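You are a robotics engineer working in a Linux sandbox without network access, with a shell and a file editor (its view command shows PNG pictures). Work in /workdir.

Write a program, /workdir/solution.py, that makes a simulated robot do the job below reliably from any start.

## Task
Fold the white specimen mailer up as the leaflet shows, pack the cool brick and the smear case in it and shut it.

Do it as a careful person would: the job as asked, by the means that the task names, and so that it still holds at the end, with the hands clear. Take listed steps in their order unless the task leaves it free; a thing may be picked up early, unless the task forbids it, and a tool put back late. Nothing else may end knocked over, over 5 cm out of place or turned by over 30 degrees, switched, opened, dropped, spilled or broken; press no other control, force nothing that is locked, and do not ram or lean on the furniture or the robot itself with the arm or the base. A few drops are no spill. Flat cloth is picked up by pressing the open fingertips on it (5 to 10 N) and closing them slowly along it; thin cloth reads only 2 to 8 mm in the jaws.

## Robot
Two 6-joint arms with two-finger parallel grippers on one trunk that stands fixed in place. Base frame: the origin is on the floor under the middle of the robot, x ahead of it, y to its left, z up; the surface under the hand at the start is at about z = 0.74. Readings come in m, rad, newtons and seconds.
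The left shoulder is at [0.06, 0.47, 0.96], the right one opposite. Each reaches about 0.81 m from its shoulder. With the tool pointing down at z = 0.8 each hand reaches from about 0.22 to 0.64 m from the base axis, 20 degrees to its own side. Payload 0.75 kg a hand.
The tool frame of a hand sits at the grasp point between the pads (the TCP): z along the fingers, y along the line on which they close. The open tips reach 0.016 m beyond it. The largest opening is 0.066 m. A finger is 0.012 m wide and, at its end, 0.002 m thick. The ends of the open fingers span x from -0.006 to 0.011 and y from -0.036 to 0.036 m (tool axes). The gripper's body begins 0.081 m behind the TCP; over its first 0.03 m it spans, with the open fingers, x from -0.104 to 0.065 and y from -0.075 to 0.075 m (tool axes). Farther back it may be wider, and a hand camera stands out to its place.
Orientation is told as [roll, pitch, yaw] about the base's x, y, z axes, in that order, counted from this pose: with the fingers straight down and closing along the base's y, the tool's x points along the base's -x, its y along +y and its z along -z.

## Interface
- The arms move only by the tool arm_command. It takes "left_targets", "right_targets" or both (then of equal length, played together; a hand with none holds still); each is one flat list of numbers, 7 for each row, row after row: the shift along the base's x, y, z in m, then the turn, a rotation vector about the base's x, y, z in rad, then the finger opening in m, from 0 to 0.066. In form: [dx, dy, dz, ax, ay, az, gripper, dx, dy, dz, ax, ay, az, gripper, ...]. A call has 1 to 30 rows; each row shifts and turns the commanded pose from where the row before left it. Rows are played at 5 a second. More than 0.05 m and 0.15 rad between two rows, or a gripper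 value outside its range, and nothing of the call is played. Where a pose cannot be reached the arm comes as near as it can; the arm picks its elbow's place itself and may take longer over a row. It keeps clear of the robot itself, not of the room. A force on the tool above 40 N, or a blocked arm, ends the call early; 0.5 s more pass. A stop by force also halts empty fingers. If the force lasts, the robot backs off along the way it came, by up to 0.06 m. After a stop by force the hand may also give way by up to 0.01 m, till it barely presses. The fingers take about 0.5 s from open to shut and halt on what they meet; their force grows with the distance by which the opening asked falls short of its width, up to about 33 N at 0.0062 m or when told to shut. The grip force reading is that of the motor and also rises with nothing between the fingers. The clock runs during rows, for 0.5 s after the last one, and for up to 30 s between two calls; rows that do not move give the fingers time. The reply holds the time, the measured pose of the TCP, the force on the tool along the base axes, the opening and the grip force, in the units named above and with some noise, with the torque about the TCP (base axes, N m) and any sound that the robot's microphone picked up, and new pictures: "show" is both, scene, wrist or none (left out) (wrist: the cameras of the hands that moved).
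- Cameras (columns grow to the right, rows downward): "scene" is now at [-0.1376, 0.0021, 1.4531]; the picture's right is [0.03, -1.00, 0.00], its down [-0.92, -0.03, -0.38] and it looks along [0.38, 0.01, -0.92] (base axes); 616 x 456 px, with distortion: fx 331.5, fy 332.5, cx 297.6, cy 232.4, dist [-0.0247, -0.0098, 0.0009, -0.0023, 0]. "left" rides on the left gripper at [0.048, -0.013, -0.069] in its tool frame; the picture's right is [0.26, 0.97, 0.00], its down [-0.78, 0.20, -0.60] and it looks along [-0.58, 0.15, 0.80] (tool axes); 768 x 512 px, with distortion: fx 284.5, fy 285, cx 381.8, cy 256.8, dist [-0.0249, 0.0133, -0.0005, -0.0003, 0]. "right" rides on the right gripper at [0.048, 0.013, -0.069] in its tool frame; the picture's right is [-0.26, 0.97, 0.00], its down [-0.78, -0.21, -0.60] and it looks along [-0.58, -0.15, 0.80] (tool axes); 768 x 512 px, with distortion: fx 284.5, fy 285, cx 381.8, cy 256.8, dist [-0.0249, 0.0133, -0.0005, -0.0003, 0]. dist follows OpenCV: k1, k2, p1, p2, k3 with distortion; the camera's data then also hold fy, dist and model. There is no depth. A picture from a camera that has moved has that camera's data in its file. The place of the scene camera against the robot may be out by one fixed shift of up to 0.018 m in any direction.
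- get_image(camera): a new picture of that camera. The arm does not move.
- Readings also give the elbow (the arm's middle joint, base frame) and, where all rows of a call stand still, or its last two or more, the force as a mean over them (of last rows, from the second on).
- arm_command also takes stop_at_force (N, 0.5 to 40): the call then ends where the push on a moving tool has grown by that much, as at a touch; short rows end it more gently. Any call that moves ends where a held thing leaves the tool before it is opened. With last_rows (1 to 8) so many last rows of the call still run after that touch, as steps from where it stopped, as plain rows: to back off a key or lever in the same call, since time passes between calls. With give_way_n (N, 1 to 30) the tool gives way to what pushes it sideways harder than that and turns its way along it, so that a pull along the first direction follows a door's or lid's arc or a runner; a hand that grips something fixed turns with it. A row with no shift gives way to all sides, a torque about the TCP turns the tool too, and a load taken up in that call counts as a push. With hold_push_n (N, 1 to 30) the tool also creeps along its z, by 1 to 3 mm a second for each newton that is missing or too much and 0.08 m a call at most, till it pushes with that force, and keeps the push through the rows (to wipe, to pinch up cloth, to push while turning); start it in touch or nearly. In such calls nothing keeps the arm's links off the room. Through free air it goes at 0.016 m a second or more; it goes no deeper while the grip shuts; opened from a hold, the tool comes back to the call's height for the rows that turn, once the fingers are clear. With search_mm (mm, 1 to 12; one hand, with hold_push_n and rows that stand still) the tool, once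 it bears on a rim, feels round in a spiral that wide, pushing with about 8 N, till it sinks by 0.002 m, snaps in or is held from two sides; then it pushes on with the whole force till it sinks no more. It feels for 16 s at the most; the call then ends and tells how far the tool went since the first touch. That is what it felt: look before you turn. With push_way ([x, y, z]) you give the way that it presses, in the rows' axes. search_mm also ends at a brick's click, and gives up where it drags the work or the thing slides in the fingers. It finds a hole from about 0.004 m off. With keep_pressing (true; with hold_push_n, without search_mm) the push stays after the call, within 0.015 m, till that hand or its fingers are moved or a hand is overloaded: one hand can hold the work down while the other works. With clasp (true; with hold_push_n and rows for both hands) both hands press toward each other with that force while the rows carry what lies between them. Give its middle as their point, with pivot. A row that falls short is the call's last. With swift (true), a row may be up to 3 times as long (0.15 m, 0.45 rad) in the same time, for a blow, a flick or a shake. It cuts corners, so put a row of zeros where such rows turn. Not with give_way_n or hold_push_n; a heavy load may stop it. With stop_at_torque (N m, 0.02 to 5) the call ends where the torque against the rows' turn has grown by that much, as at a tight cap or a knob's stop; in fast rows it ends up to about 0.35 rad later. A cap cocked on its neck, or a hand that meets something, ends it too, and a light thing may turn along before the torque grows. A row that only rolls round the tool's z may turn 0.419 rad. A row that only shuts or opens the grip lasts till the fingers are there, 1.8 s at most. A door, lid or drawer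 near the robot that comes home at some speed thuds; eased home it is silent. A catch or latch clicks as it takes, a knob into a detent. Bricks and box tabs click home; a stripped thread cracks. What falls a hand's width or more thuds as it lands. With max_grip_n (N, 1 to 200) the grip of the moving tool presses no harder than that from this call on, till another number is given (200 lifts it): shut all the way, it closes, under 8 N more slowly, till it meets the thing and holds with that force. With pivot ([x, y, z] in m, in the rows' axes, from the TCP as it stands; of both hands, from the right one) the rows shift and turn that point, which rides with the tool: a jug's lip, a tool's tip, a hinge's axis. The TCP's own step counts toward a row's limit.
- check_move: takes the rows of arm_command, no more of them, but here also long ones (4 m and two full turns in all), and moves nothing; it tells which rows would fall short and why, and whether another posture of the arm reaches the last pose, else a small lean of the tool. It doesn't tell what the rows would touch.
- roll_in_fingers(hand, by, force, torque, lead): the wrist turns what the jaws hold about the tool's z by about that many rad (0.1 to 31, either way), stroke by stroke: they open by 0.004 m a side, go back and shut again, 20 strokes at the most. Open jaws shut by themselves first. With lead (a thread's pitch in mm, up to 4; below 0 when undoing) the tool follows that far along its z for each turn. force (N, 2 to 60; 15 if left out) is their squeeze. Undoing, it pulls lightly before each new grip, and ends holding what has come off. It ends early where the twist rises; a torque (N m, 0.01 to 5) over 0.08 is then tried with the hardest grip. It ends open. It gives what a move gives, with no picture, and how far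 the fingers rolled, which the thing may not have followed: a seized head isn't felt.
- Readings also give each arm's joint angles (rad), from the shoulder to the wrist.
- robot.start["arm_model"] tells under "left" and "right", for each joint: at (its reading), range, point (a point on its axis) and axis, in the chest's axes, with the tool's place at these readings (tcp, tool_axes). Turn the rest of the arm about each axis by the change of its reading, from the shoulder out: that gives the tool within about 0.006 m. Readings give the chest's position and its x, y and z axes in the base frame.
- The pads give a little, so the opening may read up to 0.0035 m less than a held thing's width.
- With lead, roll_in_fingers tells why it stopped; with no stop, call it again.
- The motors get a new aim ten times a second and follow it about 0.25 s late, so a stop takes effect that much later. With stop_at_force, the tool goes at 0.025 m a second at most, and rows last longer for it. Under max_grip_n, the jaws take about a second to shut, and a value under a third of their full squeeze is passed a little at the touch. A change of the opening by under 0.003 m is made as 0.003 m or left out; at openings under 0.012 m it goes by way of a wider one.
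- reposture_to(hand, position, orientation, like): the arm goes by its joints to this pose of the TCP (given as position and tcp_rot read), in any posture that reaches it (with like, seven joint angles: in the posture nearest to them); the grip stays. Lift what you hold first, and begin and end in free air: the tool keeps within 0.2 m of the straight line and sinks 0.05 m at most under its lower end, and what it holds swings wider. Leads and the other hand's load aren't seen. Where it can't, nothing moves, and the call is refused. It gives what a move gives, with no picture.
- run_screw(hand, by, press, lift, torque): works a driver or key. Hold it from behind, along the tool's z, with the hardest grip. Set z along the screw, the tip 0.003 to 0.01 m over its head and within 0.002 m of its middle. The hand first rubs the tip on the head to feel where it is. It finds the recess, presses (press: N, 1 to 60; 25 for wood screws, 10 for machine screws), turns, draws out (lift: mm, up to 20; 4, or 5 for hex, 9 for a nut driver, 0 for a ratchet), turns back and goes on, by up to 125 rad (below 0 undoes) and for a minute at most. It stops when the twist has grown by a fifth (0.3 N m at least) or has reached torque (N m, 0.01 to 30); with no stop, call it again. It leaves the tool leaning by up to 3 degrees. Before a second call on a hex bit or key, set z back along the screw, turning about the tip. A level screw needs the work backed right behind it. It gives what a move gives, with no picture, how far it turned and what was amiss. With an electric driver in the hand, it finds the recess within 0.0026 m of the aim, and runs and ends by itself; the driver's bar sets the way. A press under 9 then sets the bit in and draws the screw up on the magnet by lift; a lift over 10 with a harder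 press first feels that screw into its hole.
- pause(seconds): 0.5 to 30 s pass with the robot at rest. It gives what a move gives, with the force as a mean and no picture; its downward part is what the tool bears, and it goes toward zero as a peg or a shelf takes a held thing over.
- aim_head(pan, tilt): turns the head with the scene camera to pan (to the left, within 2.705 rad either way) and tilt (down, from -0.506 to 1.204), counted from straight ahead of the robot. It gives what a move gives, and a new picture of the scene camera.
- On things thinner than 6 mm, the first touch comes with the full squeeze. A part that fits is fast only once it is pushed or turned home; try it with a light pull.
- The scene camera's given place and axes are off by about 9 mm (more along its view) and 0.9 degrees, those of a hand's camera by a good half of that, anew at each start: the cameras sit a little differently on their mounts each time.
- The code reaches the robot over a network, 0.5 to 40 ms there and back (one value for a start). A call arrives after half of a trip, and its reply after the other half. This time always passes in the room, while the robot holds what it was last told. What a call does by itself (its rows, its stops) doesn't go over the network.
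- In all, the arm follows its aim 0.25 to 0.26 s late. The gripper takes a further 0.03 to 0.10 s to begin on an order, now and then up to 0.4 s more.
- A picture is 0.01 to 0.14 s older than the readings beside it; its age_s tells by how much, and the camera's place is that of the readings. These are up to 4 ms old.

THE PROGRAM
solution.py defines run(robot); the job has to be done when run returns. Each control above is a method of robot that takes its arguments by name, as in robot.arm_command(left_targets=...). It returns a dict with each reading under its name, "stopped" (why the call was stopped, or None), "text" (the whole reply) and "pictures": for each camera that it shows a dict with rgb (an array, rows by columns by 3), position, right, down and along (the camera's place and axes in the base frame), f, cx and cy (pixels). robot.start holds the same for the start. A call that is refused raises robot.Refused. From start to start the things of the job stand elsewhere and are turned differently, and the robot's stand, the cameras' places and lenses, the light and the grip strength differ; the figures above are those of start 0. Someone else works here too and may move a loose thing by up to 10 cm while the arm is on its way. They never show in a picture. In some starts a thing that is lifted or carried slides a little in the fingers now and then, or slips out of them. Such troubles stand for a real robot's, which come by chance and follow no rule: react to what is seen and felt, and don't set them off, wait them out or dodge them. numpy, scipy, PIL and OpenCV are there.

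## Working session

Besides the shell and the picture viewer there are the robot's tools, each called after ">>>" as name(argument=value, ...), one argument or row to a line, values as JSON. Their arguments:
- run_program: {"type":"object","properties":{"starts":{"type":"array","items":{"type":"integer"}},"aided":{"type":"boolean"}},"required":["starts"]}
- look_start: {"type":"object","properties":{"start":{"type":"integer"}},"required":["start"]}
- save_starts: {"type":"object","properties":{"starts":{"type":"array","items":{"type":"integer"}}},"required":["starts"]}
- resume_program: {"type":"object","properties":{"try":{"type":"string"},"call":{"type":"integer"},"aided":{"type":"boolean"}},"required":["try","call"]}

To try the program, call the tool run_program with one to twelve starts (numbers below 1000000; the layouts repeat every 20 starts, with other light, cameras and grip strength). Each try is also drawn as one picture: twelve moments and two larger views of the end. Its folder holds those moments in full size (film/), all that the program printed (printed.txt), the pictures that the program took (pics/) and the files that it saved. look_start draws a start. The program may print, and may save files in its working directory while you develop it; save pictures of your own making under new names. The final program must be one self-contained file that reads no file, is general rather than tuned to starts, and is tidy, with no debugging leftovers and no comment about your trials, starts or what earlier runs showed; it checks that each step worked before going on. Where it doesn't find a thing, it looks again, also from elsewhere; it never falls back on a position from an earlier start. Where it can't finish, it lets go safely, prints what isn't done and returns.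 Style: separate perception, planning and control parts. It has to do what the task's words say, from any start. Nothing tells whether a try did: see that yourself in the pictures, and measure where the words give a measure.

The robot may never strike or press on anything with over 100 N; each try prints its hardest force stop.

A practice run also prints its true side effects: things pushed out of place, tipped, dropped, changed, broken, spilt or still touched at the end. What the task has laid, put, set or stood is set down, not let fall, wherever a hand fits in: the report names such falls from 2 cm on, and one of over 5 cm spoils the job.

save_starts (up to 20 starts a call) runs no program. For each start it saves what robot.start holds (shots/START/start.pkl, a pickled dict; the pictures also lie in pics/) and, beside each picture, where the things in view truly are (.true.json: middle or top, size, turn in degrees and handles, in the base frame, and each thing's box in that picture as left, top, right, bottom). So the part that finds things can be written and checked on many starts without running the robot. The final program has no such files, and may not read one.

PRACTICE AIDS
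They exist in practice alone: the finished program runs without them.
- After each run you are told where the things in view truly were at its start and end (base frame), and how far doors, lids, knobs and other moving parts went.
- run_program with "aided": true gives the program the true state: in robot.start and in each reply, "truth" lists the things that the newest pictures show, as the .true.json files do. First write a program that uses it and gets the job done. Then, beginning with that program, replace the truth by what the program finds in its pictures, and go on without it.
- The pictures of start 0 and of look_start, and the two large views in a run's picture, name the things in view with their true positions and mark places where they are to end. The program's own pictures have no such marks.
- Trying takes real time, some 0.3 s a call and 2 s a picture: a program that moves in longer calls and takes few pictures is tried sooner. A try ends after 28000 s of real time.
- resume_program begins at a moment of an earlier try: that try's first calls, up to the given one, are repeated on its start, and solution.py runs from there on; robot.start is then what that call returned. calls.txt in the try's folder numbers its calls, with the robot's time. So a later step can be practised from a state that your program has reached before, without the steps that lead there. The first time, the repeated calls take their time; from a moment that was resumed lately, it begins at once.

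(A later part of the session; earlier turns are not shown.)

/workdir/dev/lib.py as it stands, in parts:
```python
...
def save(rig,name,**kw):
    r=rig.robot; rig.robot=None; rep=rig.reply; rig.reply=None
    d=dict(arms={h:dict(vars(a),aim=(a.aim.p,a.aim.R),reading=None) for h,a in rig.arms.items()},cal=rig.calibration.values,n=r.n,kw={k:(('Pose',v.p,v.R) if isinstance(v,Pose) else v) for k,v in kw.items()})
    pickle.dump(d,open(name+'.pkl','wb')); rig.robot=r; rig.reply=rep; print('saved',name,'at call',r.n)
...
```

```bash
cd /workdir; for s in 417 419; do echo $s; grep -E "pack |back wall up" runs/118_start$s/full.txt | cut -c1-330; done; grep -E "left wall|limit" runs/118_start428/full.txt | cut -c1-400; grep -h "shut lid" runs/118_*/full.txt | sed -E 's/<[^>]*>//g'; cat dev/log.py | head -20; python3 - <<'E'
import cv2,glob,numpy as np
ims=[]
for d in sorted(glob.glob('/workdir/runs/118_*')):
    fs=sorted(glob.glob(d+'/pics/*_left.png'))
    for f in fs[-2:]:
        ims.append(cv2.putText(cv2.imread(f)[::-1,::-1][190:490,260:580].copy(),d[-3:],(5,20),0,.7,(0,255,255),2))
cv2.imwrite('/tmp/a.png',np.vstack([np.hstack(ims[k:k+6]) for k in range(0,len(ims),6)]))
E
```

```text
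417
@170 fold back wall up: z 0.3, #193 391 3 -6° front=34 back=77 lid=-19 LBE=-3 RBE=-2;
@193 fold back wall up AGAIN: z 0.3 -0.6, #205 408 2 -2°; z 0.5, #232 403 1 -3° front=34 back=88 lid=-28 LBE=-34 RBE=-33;
@471 pack cool brick: #473 3mm 0°; #479 412 -1 -3°; z 0.2, #487 2mm 1°; #491 413 -1 -3° front=89 back=90 lid=-32;
@491 pack smear case: #493 8mm 2°;Setback while trying to pack the smear case: the smear case is not in the jaws
@501 pack smear case AGAIN: #506 39mm 3°; #508 1mm 0°; #515 413 -1 -3°; z 4.0, #524 3mm 1°; #528 413 -1 -3° front=89 back=91 lid=-32;
419
@171 fold back wall up: z 0.4, #198 395 2 -5° front=35 back=85 lid=-28 LBE=-25 RBE=-24;
@448 pack cool brick: #450 0mm 0°; <452 stopped in row 7 (left hand): the force on the tool passed its limit at 40 N (the readings are from after the stop)>Setback while trying to pack the cool brick: stopped in row 7 (left hand): the force on the tool passed its limit at 40 N (the readings are from after the stop)
@457 pack cool brick AGAIN: #459 60mm 0°; #461 1mm 3°; #467 412 4 -0°; z 0.4, #476 5mm 0°; #480 411 5 0° front=89 back=90 lid=-35;
@480 pack smear case: #482 2mm 0°; #488 411 4 0°; z 0.7, #496 2mm 0°; #500 411 4 0° front=89 back=90 lid=-35;
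@326 make right wall AGAIN: z -0.2, <338 rslip> <342 stopped in row 4 (left hand): the force on the tool passed its limit at 40 N (the readings are from after the stop)> <348 click, click> #355 407 -2 1° front=88 back=90 lid=-33 RO=90 RI=96;
@368 make left wall: z -0.5, z 0.7, #386 408 -2 1° front=88 back=90 lid=-33 LO=-1 LI=1;
@386 make left wall AGAIN: z -0.4, z 0.7, #404 409 -3 0° front=88 back=90 lid=-33 LO=-0 LI=10;
@404 make left wall AGAIN: z -0.4, #422 409 -2 0° front=88 back=90 lid=-33 LO=49 LI=13;
@422 make left wall AGAIN: z -0.3, <435 lslip> <444 click, click> #451 413 -9 0° front=89 back=91 lid=-34 LO=89 LI=94;
@451 make left wall AGAIN: z -2.9, #464 413 -9 0° front=89 back=91 lid=-34 LO=89 LI=93;
@619 shut lid: z -0.8,  #647 393 -2 -1° front=88 back=92 lid=90 tuck=86;
@601 shut lid: z -0.8, #624 392 0 -0° front=88 back=92 lid=90 tuck=86;
@564 shut lid: z -1.1, #588 391 -1 -0° front=88 back=92 lid=90 tuck=86;
@627 shut lid: z -1.8, #657 393 2 0° front=88 back=92 lid=90 tuck=89;
@599 shut lid: z -1.5,  #626 389 -11 -2° front=88 back=92 lid=90 tuck=86;
@597 shut lid: z 0.1, #622 390 -1 -1° front=88 back=92 lid=90 tuck=86;
@592 shut lid: z -0.5, #620 395 -3 -1° front=88 back=92 lid=90 tuck=86;
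@617 shut lid: z -1.0, #645 398 -3 -0° front=88 back=92 lid=90 tuck=86;
@570 shut lid: z -1.0, #596 393 1 0° front=89 back=92 lid=90 tuck=86;
@589 shut lid: z -0.8, #612 393 -2 1° front=88 back=92 lid=90 tuck=86;
@582 shut lid: z -0.8, #605 396 0 -0° front=88 back=92 lid=90 tuck=86;
@594 shut lid: z -1.1, #622 394 -4 1° front=89 back=92 lid=90 tuck=86;
"""python3 dev/log.py RUN a b [a b ...]: tips in the believed box frame, errors, forces, widths"""
import os,sys; RUN='/workdir/runs/'+sys.argv[1].replace('runs/',''); os.chdir('/tmp')
exec(open('/workdir/dev/lib.py').read())
L=pickle.load(open(RUN+'/log.pkl','rb')); S=pickle.load(open(RUN+'/states.pkl','rb')); R=np.array(sys.argv[2:],int).reshape(-1,2)
f=lambda v,n=0:','.join(f'{x:.{n}f}' for x in v)
for e in L:
    if any(a<=e['n']<=b for a,b in R):
        d=_rich(S[min(k for k in S if k>=e['n'])]); B=d['notes']['B']; cal=Calibration(); cal.values=padcal(d['cal']); out=[]
        for h in HANDS:
            T=forward(h,cal.true_joints(h,e[h]['q'])); G=forward(h,cal.true_joints(h,d['arms'][h]['goal'])); t=B.inverse()@T@TIP*1000; err=t-B.inverse()@G@TIP*1000
            out.append(f"{h[0].upper() if h in e['moved'] else h[0]} {f(t)}"+(f" e{f(err,1)}" if abs(err).max()>0.5 else '')+f" F{f(e[h]['F'])}"+(f" w{e[h]['w']*1000:.1f}" if 'w' in e[h] and h in e['moved'] else '')+' |')
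        print(e['n'],*out,'' if e['ok'] is True or e['ok'] is None else 'STOP')
```

View /tmp/a.png

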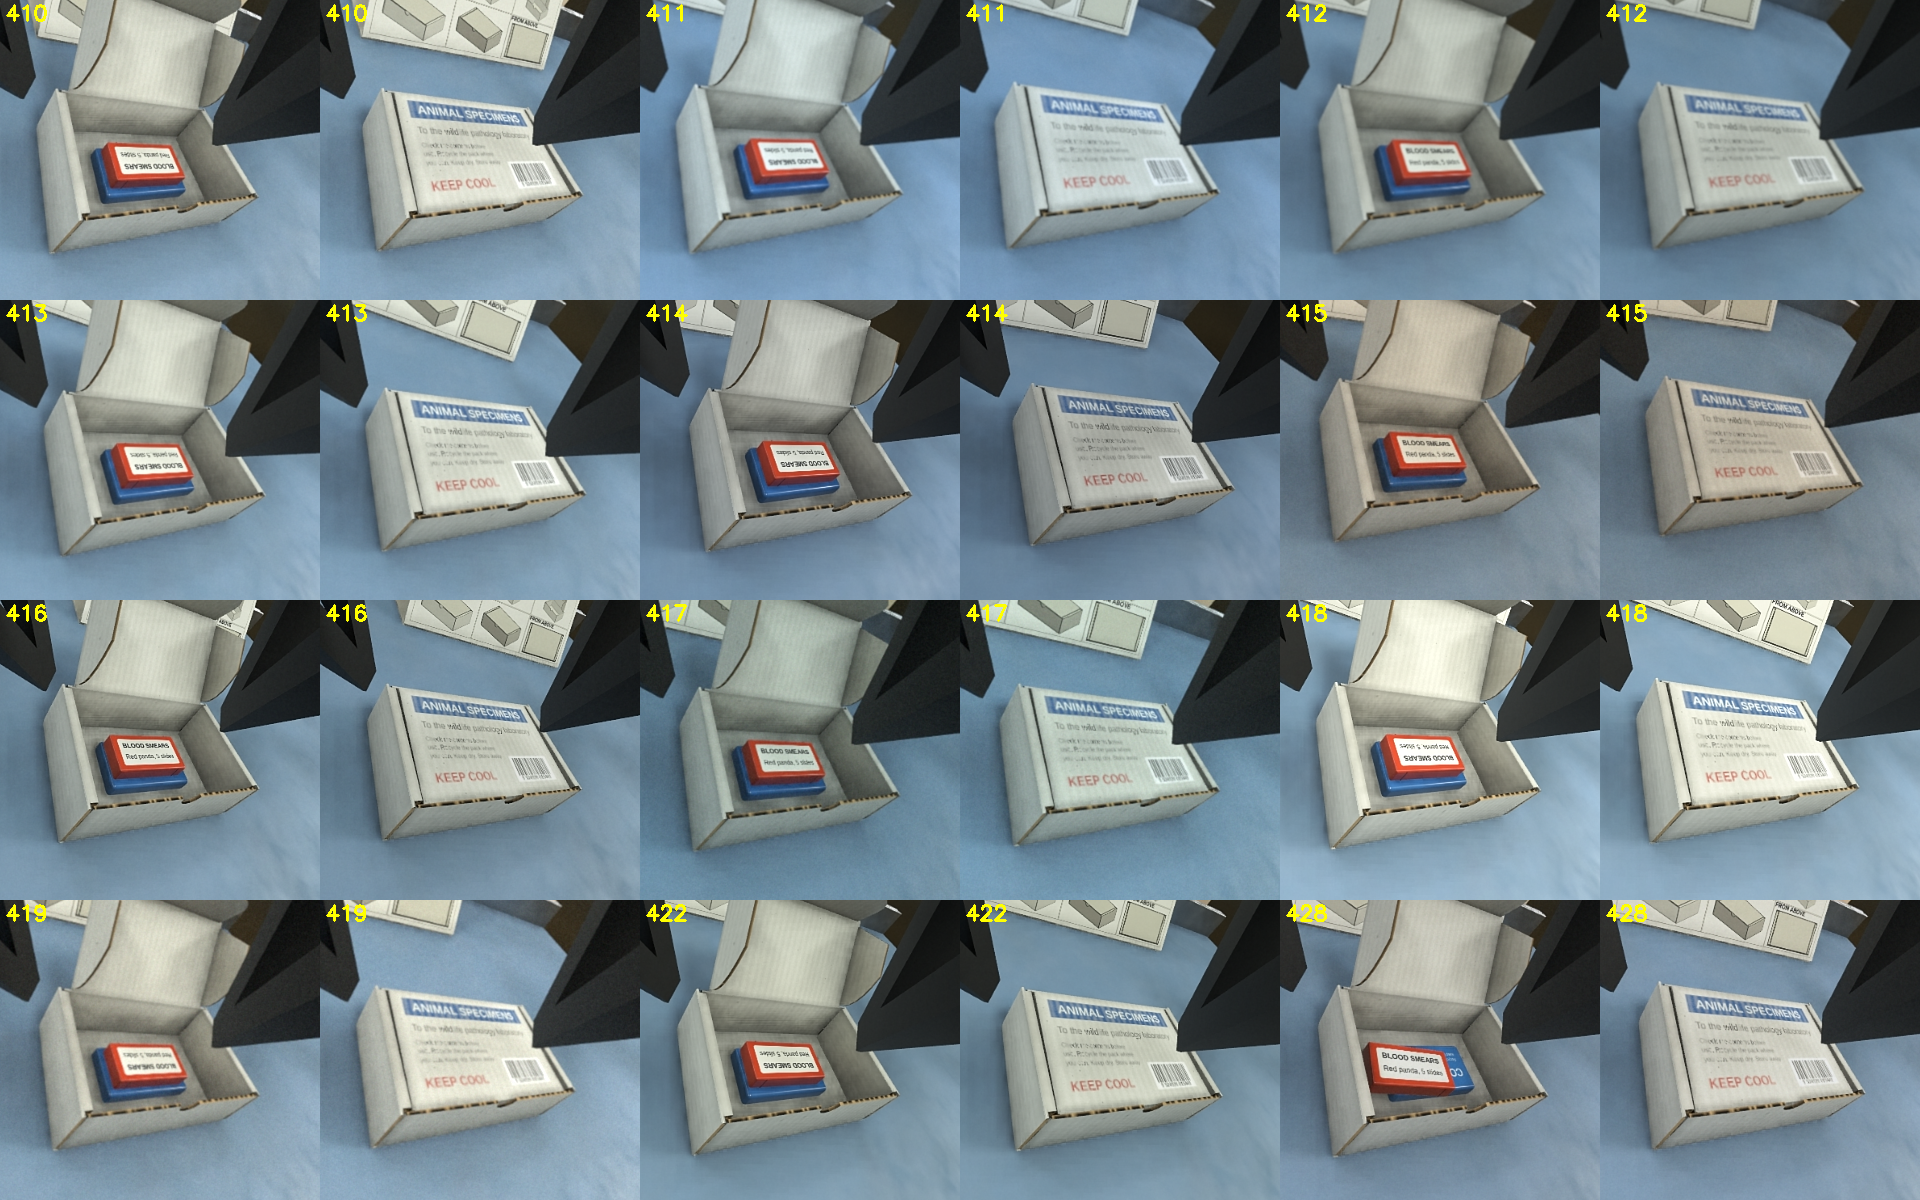

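```bash
cd /workdir && ls && ls runs | tail -15 && grep -n "pack " runs/118_start428/full.txt | head -40
```

```text
dev
pics
runs
shots
snaps
solution.py
src
src_old1
start0
115_start212
116_start212
117_start212
118_start410
118_start411
118_start412
118_start413
118_start414
118_start415
118_start416
118_start417
118_start418
118_start419
118_start422
118_start428
23:@464 pack cool brick: #466 2mm 1°; #472 412 -9 -0°; z 1.0, #480 2mm 0°; #484 412 -8 0° front=89 back=90 lid=-34;
24:@484 pack smear case: #486 0mm 0°; #492 412 -8 0°; z -0.8, #500 3mm 0°; #504 412 -8 0° front=89 back=90 lid=-34;
```

```bash
cd /workdir && wc -l src/*.py && cat dev/build.py && cat src/g_job.py
```

```text
   372 src/a_geometry.py
   267 src/b_perception.py
   316 src/b_track.py
   236 src/c_control.py
   259 src/d_plan.py
   344 src/e_job.py
   570 src/f_fold.py
   105 src/g_job.py
  2469 total
"""python3 dev/build.py [out]: joins src into one self-contained file"""
import glob,re,sys
text=''.join(open(f).read() for f in sorted(glob.glob('/workdir/src/[a-g]_*.py')))
text=text.replace('    def note(self, *args):\n        pass\n\n','')
text=re.sub(r'^ *self\.note\(.*\)\n','',text,flags=re.M)
text=re.sub(r'\n{4,}','\n\n\n',text)
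assert 'note(' not in text
compile(text,'solution.py','exec')
open(sys.argv[1] if len(sys.argv)>1 else '/workdir/solution.py','w').write(text)
print(len(text.split('\n')),'lines; longest',max(map(len,text.split('\n'))))


# ======================================================================================
# The job
# ======================================================================================

BACK_EARS = ("left back ear", "right back ear")
EARS = BACK_EARS + ("left front ear", "right front ear")
FOLDING_HALF_WIDTH = 0.31


class Job(Folder):
    """The steps in the leaflet's order; each is attempted till the pictures show that it is done."""

    def note(self, *args):
        pass

    def achieve(self, aim, attempt, done, creases=(), tries=5):
        """`attempt` and `done` are told how many attempts have gone before."""
        for number in range(tries):
            if done(number):
                return
            try:
                attempt(number)
            except Setback as setback:
                print(f"Setback while trying to {aim}: {setback}")
                self.withdraw()
            if creases:
                self.inspect(*creases)
        if not done(tries):
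            raise Unfinished(aim)

    def bend(self, aim, attempt, least, creases):
        """Gets creases to their least angles; each new attempt bends further, and is let off with a little less."""
        self.achieve(aim, lambda number: attempt(3 * min(number, 2)),
                     lambda number: all(self.angles[crease] > angle - max(number - 1, 0) for crease, angle in least.items()),
                     {*least, *creases})

    def prepare(self):
        self.achieve("find the mailer", lambda _: self.survey(), lambda _: self.mailer is not None)
        for item in self.items:
            self.achieve(f"find the {item.name}", lambda _: self.find(item), lambda _: item.pose is not None)
        for item in self.items:
            self.achieve(f"set the {item.name} aside", lambda _: self.set_aside(item),
                         lambda _: item.pose is not None and np.abs(item.points()[:, 1]).min() > FOLDING_HALF_WIDTH, tries=8)

    def walls(self):
        self.achieve("crease the back wall", lambda _: self.crease_back(), lambda _: self.angles["back"] > 28,
                     ("back", "lid"), tries=10)
        self.bend("crease the front wall", lambda _: self.crease_front(), {"front": 20}, WALLS)
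        self.bend("fold the back wall up", self.fold_back, {"back": 82}, WALLS + BACK_EARS)
        self.bend("fold the front wall up", self.fold_front, {"front": 84}, WALLS + EARS)

    def ears(self):
        for hand in HANDS:
            self.bend(f"fold the {hand} ears in", lambda further: self.fold_ears(hand, further),
                      {f"{hand} back ear": 84, f"{hand} front ear": 84}, WALLS)
        self.bend("stand the walls upright", self.square_walls, {"front": 85, "back": 82}, WALLS)

    def side(self, hand):
        self.achieve(f"make the {hand} wall", lambda _: self.advance_flap(hand), lambda _: self.is_latched(hand),
                     (*WALLS, f"{hand} outer", f"{hand} inner"), tries=16)
        self.angles.update(flap_angles(hand, 90, 88, 92))

    def packing(self):
        for item in self.items:
            self.achieve(f"pack the {item.name}", lambda _: self.pack(item), lambda _: self.mailer.holds(item, 5 * MM),
                         WALLS, tries=8)
            self.stack_top = np.clip(self.mailer.pose.inverse() @ item.points().mean(0), mm(-6, -20, 0), mm(5, 20, 60))
            item.pose = None

    def closing(self):
        self.bend("fold the tuck flap", self.fold_tuck, {"tuck": 52}, ["lid"])
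        for hand in ("right", "left"):
            self.bend(f"fold the {hand} wing in", lambda further: self.fold_wing(hand, further), {f"{hand} wing": 86}, ["lid"])
        self.achieve("shut the lid", lambda _: self.shut_lid(), lambda _: self.angles["back"] + self.angles["lid"] > 179,
                     (*WALLS, "tuck"))

    def work(self):
        self.prepare()
        self.walls()
        self.ears()
        self.side("right")
        self.side("left")
        self.packing()
        self.closing()

    def clear_hands(self):
        """Puts down what is still carried and takes the hands away from the work."""
        self.withdraw()
        for item in filter(None, map(self.load, HANDS)):
            with suppress(Setback):
                self.set_aside(item)
        with suppress(Setback):
            self.park()


def run(robot):
    job = Job(Rig(robot))
    try:
        job.work()
        print("The mailer is folded, packed and shut.")
    except Unfinished as aim:
        print(f"Not done: could not {aim}, nor what comes after it.")
    job.clear_hands()
```

```bash
cd /workdir && cat runs/118_start428/full.txt | cut -c1-400; ls runs/118_start428 runs/118_start428/pics | tail -60; sed -n 480,510p runs/118_start428/calls.txt | cut -c1-200
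```

```text
@0 find mailer: 14 strains max 0.7
@51 find cool brick:
@52 find smear case:
@53 set cool brick aside: #55 3mm 1°; z -0.6, #63 4mm 0°; z 0.8, #74 3mm 2°;
@74 set smear case aside: #76 3mm 3°; z -0.3, #87 6mm 0°;
@87 crease back wall: z -0.1 -0.6, #100 303 17 -14°; z -0.1, #106 303 17 -14° back=-0 lid=0; z -0.4, #117 302 18 -14° back=7 lid=-2; #134 303 18 -14° back=37 lid=2;
@134 crease front wall: z -0.3 -0.7, #146 405 3 -1°; z -0.4, #168 406 5 -3° front=32 back=37 lid=2;
@168 fold back wall up: z 0.1, #195 401 5 -4° front=33 back=89 lid=-31 LBE=-37 RBE=-36;
@195 fold front wall up: z -0.3 -0.5, #207 405 0 -0°; z 0.0, #226 408 0 0° front=88 back=88 lid=-31 LFE=-12 LBE=-36 RFE=-13 RBE=-36;
@226 fold left ears in: z -0.6, #248 408 0 0° front=79 back=83 lid=-33 LFE=88 LBE=91;
@248 fold right ears in: z 0.1, #270 408 1 0° front=84 back=82 lid=-33 RFE=90 RBE=91;
@270 stand walls upright: z -0.1, #290 408 0 0° front=89 back=90 lid=-31;
@290 make right wall: z -0.0, z 0.1, #308 408 0 1° front=88 back=90 lid=-33 RO=-1 RI=12;
@308 make right wall AGAIN: z 0.0, #326 409 -1 1° front=88 back=90 lid=-33 RO=48 RI=15;
@326 make right wall AGAIN: z -0.2, <338 rslip> <342 stopped in row 4 (left hand): the force on the tool passed its limit at 40 N (the readings are from after the stop)> <348 click, click> #355 407 -2 1° front=88 back=90 lid=-33 RO=90 RI=96;
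@355 make right wall AGAIN: z -3.6, #368 408 -1 1° front=88 back=90 lid=-33 RO=91 RI=103;
@368 make left wall: z -0.5, z 0.7, #386 408 -2 1° front=88 back=90 lid=-33 LO=-1 LI=1;
@386 make left wall AGAIN: z -0.4, z 0.7, #404 409 -3 0° front=88 back=90 lid=-33 LO=-0 LI=10;
@404 make left wall AGAIN: z -0.4, #422 409 -2 0° front=88 back=90 lid=-33 LO=49 LI=13;
@422 make left wall AGAIN: z -0.3, <435 lslip> <444 click, click> #451 413 -9 0° front=89 back=91 lid=-34 LO=89 LI=94;
@451 make left wall AGAIN: z -2.9, #464 413 -9 0° front=89 back=91 lid=-34 LO=89 LI=93;
@464 pack cool brick: #466 2mm 1°; #472 412 -9 -0°; z 1.0, #480 2mm 0°; #484 412 -8 0° front=89 back=90 lid=-34;
@484 pack smear case: #486 0mm 0°; #492 412 -8 0°; z -0.8, #500 3mm 0°; #504 412 -8 0° front=89 back=90 lid=-34;
@504 fold tuck flap: #517 394 -3 -1°; #539 396 -3 0° lid=-32 tuck=63;
@539 fold right wing in: <555 rslip> #567 394 -6 1° lid=-34 RW=90;
@567 fold left wing in: #594 394 -5 1° lid=-35 LW=93;
@594 shut lid: z -1.1, #622 394 -4 1° front=89 back=92 lid=90 tuck=86;
DONE
523_left.json
523_left.png
524_right.json
524_right.png
526_right.json
526_right.png
531_scene.json
531_scene.png
532_left.json
532_left.png
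534_scene.json
534_scene.png
540_right.json
540_right.png
542_scene.json
542_scene.png
543_left.json
543_left.png
544_right.json
544_right.png
546_scene.json
546_scene.png
555_scene.json
555_scene.png
556_left.json
556_left.png
557_right.json
557_right.png
559_scene.json
559_scene.png
577_scene.json
577_scene.png
578_left.json
578_left.png
579_right.json
579_right.png
581_scene.json
581_scene.png
605_scene.json
605_scene.png
606_left.json
606_left.png
607_right.json
607_right.png
609_scene.json
609_scene.png
632_scene.json
632_scene.png
633_left.json
633_left.png
634_right.json
634_right.png
636_scene.json
636_scene.png
660_scene.json
660_scene.png
661_left.json
661_left.png
662_right.json
662_right.png
480 1170.0 s get_image
481 1173.3 s arm_command
482 1173.3 s get_image
483 1173.3 s get_image
484 1173.4 s get_image
485 1181.6 s arm_command
486 1181.6 s get_image
487 1183.7 s arm_command
488 1185.6 s arm_command
489 1187.5 s arm_command
490 1189.6 s arm_command
491 1189.6 s get_image
492 1189.7 s get_image
493 1195.2 s arm_command
494 1195.2 s get_image
495 1197.9 s arm_command
496 1199.0 s arm_command
497 1200.5 s arm_command
498 1202.7 s arm_command
499 1204.8 s arm_command
500 1204.8 s get_image
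501 1208.2 s arm_command
502 1208.2 s get_image
503 1208.2 s get_image
504 1208.2 s get_image
505 1215.7 s arm_command
506 1215.7 s get_image
507 1217.9 s arm_command
508 1219.2 s arm_command
509 1220.9 s arm_command
510 1221.6 s arm_command
```

```bash
cd /workdir && cat src/e_job.py
```

```text
# ======================================================================================
# Basic skills
# ======================================================================================

class Workbench:
    """The rig together with what is known of the things on the table: looking, and the basic moves."""

    def __init__(self, rig):
        self.rig = rig
        self.mailer = None                               # as last seen, and as the moves since should have left it
        self.last_seen = dict.fromkeys(CREASES, 0.0)     # its creases when it was last measured
        self.certainty = 0.0                             # the share of its edges that were then found
        self.last_glimpse = Pose()                       # its pose when the scene camera last saw it alone
        self.stack_top = np.array([-MM, 0, CARD])        # where in the mailer the next item is to lie
        self.items = [Item("cool brick", "blue", mm(100, 52, 16)), Item("smear case", "red", mm(84, 40, 16))]

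    @property
    def angles(self):
        return self.mailer.angles

    # ---- looking ----

    def find_blank(self):
        """The scene camera's view of the flat blank, and roughly where that lies."""
        middle = table_pose(0.35, 0, 0)
        for pan, tilt in ((0.0, 0.95), (0.35, 1.05), (-0.35, 1.05)):
            self.rig.take(self.rig.robot.aim_head(pan=pan, tilt=tilt))
            self.wait(0.5)
            view = self.rig.look("scene")
            _, du, dv, turn, _ = match_blank(view, middle, 0.3, np.radians(np.arange(-60, 61, 4)))
            blank = middle @ table_pose(du, dv, turn, 0)
            sighting = Sighting(view, blank)
            if sighting.good:
                return sighting, blank
        raise Setback("the flat mailer is not to be seen")

    def survey(self):
        """Finds the flat blank and uses it to calibrate the arms and the cameras."""
        rig = self.rig
        self.park()
        first, blank = self.find_blank()
        sightings = [first]
        for hand in HANDS:
            for pose in survey_poses(hand, blank):
                self.move(hand, pose, OPEN)
                self.wait(0.5)
                sightings.append(Sighting(rig.look(hand), blank))
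            self.move(hand, parked(hand))
        if Sighting(rig.look("scene"), blank).camera.inverse().gap(first.camera.inverse())[0] > 6 * MM:
            raise Setback("the mailer was moved")
        sightings = [sighting for sighting in sightings if sighting.good]
        blank, strains = rig.calibration.solve(sightings, blank)
        for arm in rig.arms.values():
            arm.restart()
        agreeing = [sighting.view.camera for sighting, strain in zip(sightings, strains) if strain < 3]
        self.note("strains", strains.round(1))
        if min(agreeing.count(hand) for hand in HANDS) < 4:
            raise Setback("the pictures of the mailer do not agree")
        self.mailer = Mailer(blank)

    def measure(self, *creases):
        """Updates the mailer's pose and the given creases from the scene camera and the hands that stand back."""
        cameras = [hand for hand in HANDS
                   if self.rig.tool(hand).near(self.mailer.pose @ watching(hand), 0.08, 0.5) and not self.load(hand)]
        views = [self.rig.look(camera) for camera in ("scene", *cameras)]
        mailer, self.certainty = track_mailer(views, shape_guesses(self.mailer, self.last_seen), creases)
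        if self.certainty < 0.45:
            raise Setback("the mailer is not to be seen")
        if mailer.angles["lid"] > 64 and len(cameras) == 2:
            mailer = settle_lid(views, mailer)
        self.mailer, self.last_seen = mailer, dict(mailer.angles)

    def confirm_place(self):
        """Makes sure that nobody has moved the mailer while a hand was on its way."""
        mailer = locate_mailer(self.rig.look("scene"), self.mailer)
        if mailer is None:
            return
        known, self.last_glimpse = (self.mailer.pose, self.last_glimpse), mailer.pose
        if not any(mailer.pose.near(pose, 5 * MM, 0.05) for pose in known) or not mailer.pose.near(known[0], 15 * MM, 0.15):
            self.mailer = mailer
            raise Setback("the mailer was moved")

    def find(self, item):
        """Searches the table for an item with the scene camera, then with the hands' cameras."""
        self.park()
        for camera, pose in [("scene", None)] + [(hand, pose) for hand in HANDS for pose in lookout_poses(hand)]:
            if pose is not None:
                self.move(OTHER[camera], parked(OTHER[camera]))
                self.move(camera, pose)
            item.pose = locate_item(self.rig.look(camera), item, np.array([0.38, 0, TABLE_Z]), (0.16, 0.6), self.mailer)
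            if self.mailer.holds(item):
                item.pose = item.pose.shifted((0, 0, self.stack_top[2]))
                self.look_at(item, camera)
            if item.pose is not None:
                return
        raise Setback(f"the {item.name} is not to be seen")

    # ---- moving through free air ----

    def room(self, hand, but=None):
        things = [thing for thing in [self.mailer, *self.items] if thing not in (None, but) and thing.pose is not None]
        points = np.vstack([np.zeros((0, 3))] + [thing.points() for thing in things])
        other = OTHER[hand]
        return Room(hand, points, self.rig.joints(other), self.rig.arms[other].width, self.load(hand))

    def move(self, hand, pose, opening=None):
        """Takes a hand to a pose, round everything that is in the way; the jaws widen only once they have room."""
        arm, room = self.rig.arms[hand], self.room(hand)
        opening = arm.grip if opening is None else opening
        end = inverse(hand, pose)
        if end is None or joint_margin(end) < 0.04:
            raise Setback(f"the {hand} hand cannot reach {np.round(pose.p, 3)}")
        path = plan_transit(room, self.rig.joints(hand), end, max(opening, arm.width))
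        cramped = takewhile(lambda q: opening > arm.grip and room.gap(q, opening) < 8 * MM, path[:-3])
        self.rig.swing(hand, path, [arm.grip for _ in cramped] + [opening])

    def move_both(self, poses):
        """Opens the hands and takes them to their poses, first the one that has reached farther across."""
        for hand in sorted(poses, key=lambda hand: SIDE[hand] * (self.rig.tool(hand) @ mm(0, 0, -100) - poses[hand].p)[1]):
            if not self.rig.tool(hand).near(poses[hand], 0.02, 0.15):
                self.move(hand, poses[hand], None if self.load(hand) else OPEN)

    def stand_back(self, *hands):
        self.move_both({hand: self.mailer.pose @ watching(hand) for hand in hands})

    def park(self):
        self.move_both({hand: parked(hand) for hand in HANDS})

    def slide(self, hand, *shifts):
        """Shifts a hand in straight lines, each shift counted from where it is now."""
        start = self.rig.goal(hand)
        self.rig.follow({hand: [start.shifted(shift) for shift in shifts]}, step=12 * MM, free=True)

    def draw_back(self, hand, distance):
        self.slide(hand, -distance * self.rig.goal(hand).R[:, 2])

    def withdraw(self):
        """After a setback: lets go of the card and takes the hands out of the work, the higher one first."""
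        rig = self.rig
        for hand in sorted(HANDS, key=lambda hand: -rig.tool(hand).p[2]):
            arm = rig.arms[hand]
            arm.restart()
            if self.room(hand).gap(rig.joints(hand), arm.width) < 15 * MM:
                with suppress(Setback):
                    if arm.grip < arm.width - MM and not self.load(hand):
                        rig.grip({hand: arm.width + 0.015}, max_grip_n=200)
                    back = -rig.goal(hand).R[:, 2] + (0, 0, 0.2)
                    self.slide(hand, 0.01 * back, 0.065 * back)

    def wait(self, seconds):
        self.rig.take(self.rig.robot.pause(seconds=seconds))

    # ---- touching ----

    def lead(self, hand, poses, step_mm, pushes=None, openings=None, free=False):
        """Leads one hand through poses given in the mailer's frame, as are the pushes."""
        frame = self.mailer.pose
        self.rig.follow({hand: [frame @ pose for pose in poses]}, None if openings is None else {hand: openings},
                        step_mm * MM, free, None if pushes is None else {hand: np.array(pushes) @ frame.R.T})

    def trail(self, hand):
        """How far a hand's fingertips are from where they were sent."""
        return self.rig.tool(hand) @ TIP - self.rig.goal(hand) @ TIP

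    def relax(self, hand):
        self.rig.follow({hand: [self.rig.tool(hand)]})

    def insist(self, hand):
        """Pushes harder till a loaded hand no longer trails sideways, where the arm is soft; gives the push."""
        rig, goal = self.rig, self.rig.goal(hand)
        sideways = unit(np.cross((0, 0, 1), goal.p - shoulder(hand)))
        for _ in range(4):
            trail = self.trail(hand) @ sideways
            if abs(trail) < 1.5 * MM:
                break
            rig.follow({hand: [goal] * 2}, pushes={hand: rig.arms[hand].push - np.clip(200 * trail, -2, 2) * sideways})
        return self.mailer.pose.R.T @ rig.arms[hand].push

    def land(self, poses, force):
        """Sets fingertips down from just above and presses; gives how far above its pose each hand came to rest."""
        rig, rises = self.rig, dict.fromkeys(poses, 0.0)

        def press(forces):
            rig.follow({hand: [pose.shifted((0, 0, rises[hand] + z)) for z in mm(1.5, 0, 0)] for hand, pose in poses.items()},
                       step=2 * MM, pushes={hand: np.outer((0.2, 0.6, 1), (0, 0, -forces[hand])) for hand in poses})

        rig.follow({hand: [pose.shifted(mm(0, 0, 6))] for hand, pose in poses.items()}, step=6 * MM, free=True)
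        probing = {hand: max(force, 3 * MM / rig.arms[hand].softness()) for hand in poses}
        for _ in range(4):
            press(probing)
            rises = {hand: rise + self.trail(hand)[2] for hand, rise in rises.items()}
            if max(abs(self.trail(hand)[2]) for hand in poses) < MM:
                break
        if max(probing.values()) > force + 1:
            press(dict.fromkeys(poses, force))
        for hand in poses:
            rig.arms[hand].holding = True
        self.note("landed", {hand: round(rise / MM, 1) for hand, rise in rises.items()})
        return rises

    def approach(self, hand, pose, opening):
        """Brings a hand to a pose in the frame of the mailer, which nothing holds yet."""
        self.move(hand, self.mailer.pose @ pose, opening)
        self.confirm_place()

    def hold(self, hand, u, v, R, opening=0.0, force=13):
        """Holds the mailer down at a point of a panel that lies flat."""
        pose = touching(mm(u, v, CARD / MM), R, opening)
        self.approach(hand, pose.shifted(mm(0, 0, 25)), opening)
        self.land({hand: self.mailer.pose @ pose}, force)

    def bear_on_wall(self, hand, u, v, lean):
        """Presses on the top of a finished side wall with the side of a finger."""
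        s = SIDE[hand]
        pose = touching(mm(u, v * s, 61.5), attitude(0, lean * s, 0))
        self.approach(hand, pose.shifted(mm(0, 5 * s, 22)), 0.0)
        self.land({hand: self.mailer.pose @ pose}, 11)

    def leave_wall(self, hand):
        self.rig.follow({hand: [self.rig.goal(hand), self.rig.tool(hand).shifted(mm(0, 0, 1))]}, free=True)
        self.draw_back(hand, 0.035)

    def lead_braced(self, hand, poses, step_mm, pushes):
        """Leads a hand that pushes along the table, while the holding hand, soft sideways, leans against that push."""
        rig, holder, frame = self.rig, OTHER[hand], self.mailer.pose
        pushes, held = np.array(pushes) @ frame.R.T, rig.goal(holder)
        sideways = unit(np.cross((0, 0, 1), held.p - shoulder(holder)))
        braces = -0.45 * np.outer(pushes @ sideways, sideways) + rig.arms[holder].push * (0, 0, 1)
        rig.follow({hand: [frame @ pose for pose in poses], holder: [held]}, step=step_mm * MM,
                   pushes={hand: pushes, holder: braces})

    def lift_off(self, *hands):
        start = {hand: self.rig.tool(hand) for hand in hands}
        self.rig.follow({hand: [self.rig.goal(hand), start[hand].shifted(mm(0, 0, 4)), start[hand].shifted(mm(0, 0, 25))]
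                         for hand in hands}, step=10 * MM, free=True)

    def pinch(self, hand):
        """Shuts the jaws on a panel."""
        self.rig.grip({hand: 0.0})
        self.check_pinch(hand)

    def check_pinch(self, hand):
        if self.rig.arms[hand].width < 0.8 * MM:
            raise Setback(f"the {hand} hand does not hold the card")

    def pinch_wall(self, hand):
        """Holds the mailer by a finished side wall; gives the hand's pose in the mailer's frame."""
        pose = placed(mm(-22, SIDE[hand] * 95, 32), attitude(-28, 0, 0))
        self.approach(hand, pose @ Pose(mm(0, 0, -55)), 0.034)
        self.lead(hand, [pose], 8, free=True)
        self.pinch(hand)
        return pose

    def let_go_wall(self, hand):
        self.relax(hand)
        self.rig.grip({hand: 0.03})
        self.draw_back(hand, 0.055)

    # ---- carrying the items ----

    def load(self, hand):
        """The item that a hand carries, if it is still between the jaws."""
        for item in self.items:
            if item.hand == hand:
                if abs(self.rig.arms[hand].width - item.size[1]) < 7 * MM:
                    return item
                item.hand = None
        return None

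    def check_load(self, hand, item):
        if self.load(hand) is not item:
            raise Setback(f"the {item.name} is not in the jaws")

    def pick(self, item):
        """Takes an item from where it lies, unless a hand carries it already."""
        if item.hand and self.load(item.hand):
            return
        if item.pose is None:
            self.find(item)
        rig, hand = self.rig, "left" if item.pose.p[1] > 0 else "right"
        grip = self.reach_over(item, hand)
        grasp = item.pose @ grip
        rig.follow({hand: [grasp.shifted(mm(0, 0, 65)), grasp.shifted(mm(0, 0, 25))]}, step=12 * MM, free=True)
        rig.follow({hand: [grasp]}, step=4 * MM)
        rig.grip({hand: 0.0}, rows=2, max_grip_n=14)
        item.pose, item.hand, item.grip = None, hand, grip
        self.check_load(hand, item)

    def reach_over(self, item, hand):
        """Brings the open hand over an item, following it if it is found elsewhere; gives the grip to take."""
        for _ in range(7):
            if self.mailer.holds(item):
                grip, opening = boxed_grip(hand, self.mailer.pose.inverse() @ item.pose), item.size[1] + 10 * MM
            else:
                grip, opening = easiest(self.room(hand, but=item), [item.pose], block_grips(hand), OPEN), OPEN
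            if grip is None:
                self.nudge(item, hand)
            elif self.hover(item, hand, item.pose @ grip, opening):
                return grip
        raise Setback(f"the {hand} hand finds no grip on the {item.name}")

    def hover(self, item, hand, pose, opening):
        """Brings a hand above a pose at an item; tells whether the item still lies as it did."""
        expected = item.pose
        self.move(hand, pose.shifted(mm(0, 0, 80) + 0.025 * pose.R[:, 0] * (1, 1, 0)), opening)
        self.look_at(item, hand)
        return item.pose.near(expected, 10 * MM, 0.2)

    def nudge(self, item, hand):
        """Drags an item that lies too cramped for the jaws toward open table or the mailer's middle, by a fingertip."""
        touch = easiest(self.room(hand, but=item), [Pose()], fingertip_poses(hand, item), 0.0)
        if touch is None:
            item.pose = None
            raise Setback(f"the {hand} hand cannot get at the {item.name}")
        if not self.hover(item, hand, touch, 0.0):
            return
        goal = self.mailer.pose @ self.stack_top if self.mailer.holds(item) else (0.38, 0.4 * SIDE[hand], 0)
        way = unit((goal - item.pose.p) * (1, 1, 0))
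        shift = min(0.06, (goal - item.pose.p) @ way) * way
        self.land({hand: touch}, 5)
        self.rig.follow({hand: [self.rig.goal(hand).shifted(shift)]}, step=5 * MM, pushes={hand: 2 * way - (0, 0, 5)})
        item.pose = item.pose.shifted(shift)
        self.lift_off(hand)

    def look_at(self, item, camera):
        """Updates the pose of an item from a camera that has it in view."""
        expected, item.pose = item.pose, locate_item(self.rig.look(camera), item, item.pose.p, 0.1, self.mailer)
        if item.pose is None:
            raise Setback(f"the {item.name} is not where it was")
        if item.pose.R[:, 0] @ expected.R[:, 0] < 0:
            item.pose = item.pose @ Pose(R=rot_z(np.pi))

    def set_down(self, item, pose):
        """Lowers a carried item from above `pose` till it rests, lets go of it and looks where it lies."""
        hand = item.hand
        self.check_load(hand, item)
        self.land({hand: pose @ item.grip}, 3)
        self.check_load(hand, item)
        self.rig.grip({hand: self.rig.arms[hand].width + 7 * MM}, max_grip_n=200)
        item.pose, item.hand = pose, None
        self.slide(hand, mm(0, 0, 30), mm(-8, 0, 80))
        self.look_at(item, hand)
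```

```bash
cd /workdir && grep -n "def pack" -A45 src/f_fold.py; python3 - <<'E'
from PIL import Image
import glob
d='runs/118_start428/pics/'
fs=['532_left.png','540_right.png','542_scene.png','543_left.png','544_right.png','555_scene.png','605_scene.png','632_scene.png','636_scene.png']
W=Image.new('RGB',(3*640,3*440))
for i,f in enumerate(fs):
    im=Image.open(d+f).convert('RGB').resize((640,440))
    W.paste(im,((i%3)*640,(i//3)*440))
W.save('/tmp/a.png')
E
```

```text
458:    def pack(self, item):
459-        """Lays an item in the middle of the mailer, on what is in there already, with its length from side to side."""
460-        self.pick(item)
461-        hand = item.hand
462-        self.slide(hand, mm(0, 0, 85))
463-        self.check_load(hand, item)
464-        self.stand_back(OTHER[hand])
465-        self.measure()
466-        u, v, level = self.stack_top
467-        spot = max((table_pose(u, v, turn, level) for turn in (-np.pi / 2, np.pi / 2)),
468-                   key=lambda spot: -SIDE[hand] * (spot @ item.grip).R[1, 2])
469-        tool = spot @ item.grip
470-        self.approach(hand, tool.shifted(mm(-8, 0, 85)), None)
471-        self.check_load(hand, item)
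472-        self.lead(hand, [tool.shifted(mm(-4, 0, 45)), tool.shifted(mm(0, 0, 18))], 8, free=True)
473-        self.set_down(item, self.mailer.pose @ spot)
474-
475-    # ---- the lid ----
476-
477-    def turn_flap(self, hand, name, grip, deepest, rest):
478-        """Pinches a flap of the lid with the hand at `grip` (in the flat blank) and turns it about its crease."""
479-        def pinch(angle):
480-            return panel_poses({**self.angles, name: angle})[name] @ grip
481-
482-        start, away = max(self.angles[name], 22), Pose(mm(0, 0, -55))
483-        self.move(hand, self.mailer.pose @ pinch(start) @ away, 0.06)
484-        self.lead(hand, [pinch(start)], 8, free=True)
485-        self.pinch(hand)
486-        self.lead(hand, [pinch(angle) for angle in np.linspace(start, deepest, 9)[1:]], 8)
487-        self.angles[name] = rest
488-        self.wait(6)
489-        self.lead(hand, [pinch(angle) for angle in np.linspace(deepest, rest, 4)[1:]], 10)
490-        self.rig.grip({hand: 0.03})
491-        self.lead(hand, [pinch(rest) @ away], 10, free=True)
492-
493-    def hold_wall(self, hand):
494-        self.bring_to(CLOSING_PLACE, 11 * MM)
495-        self.lead(hand, [self.pinch_wall(hand)], 2, [(0, 0, -8)])
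496-
497-    def fold_tuck(self, further):
498-        self.hold_wall("left")
499-        grip = placed(mm(243, -50, 1.4), rot_z(np.radians(24)) @ attitude(0, -90, 180))
500-        self.turn_flap("right", "tuck", grip, 115 + further, 66)
501-        self.let_go_wall("left")
502-
503-    def fold_wing(self, hand, further):
```

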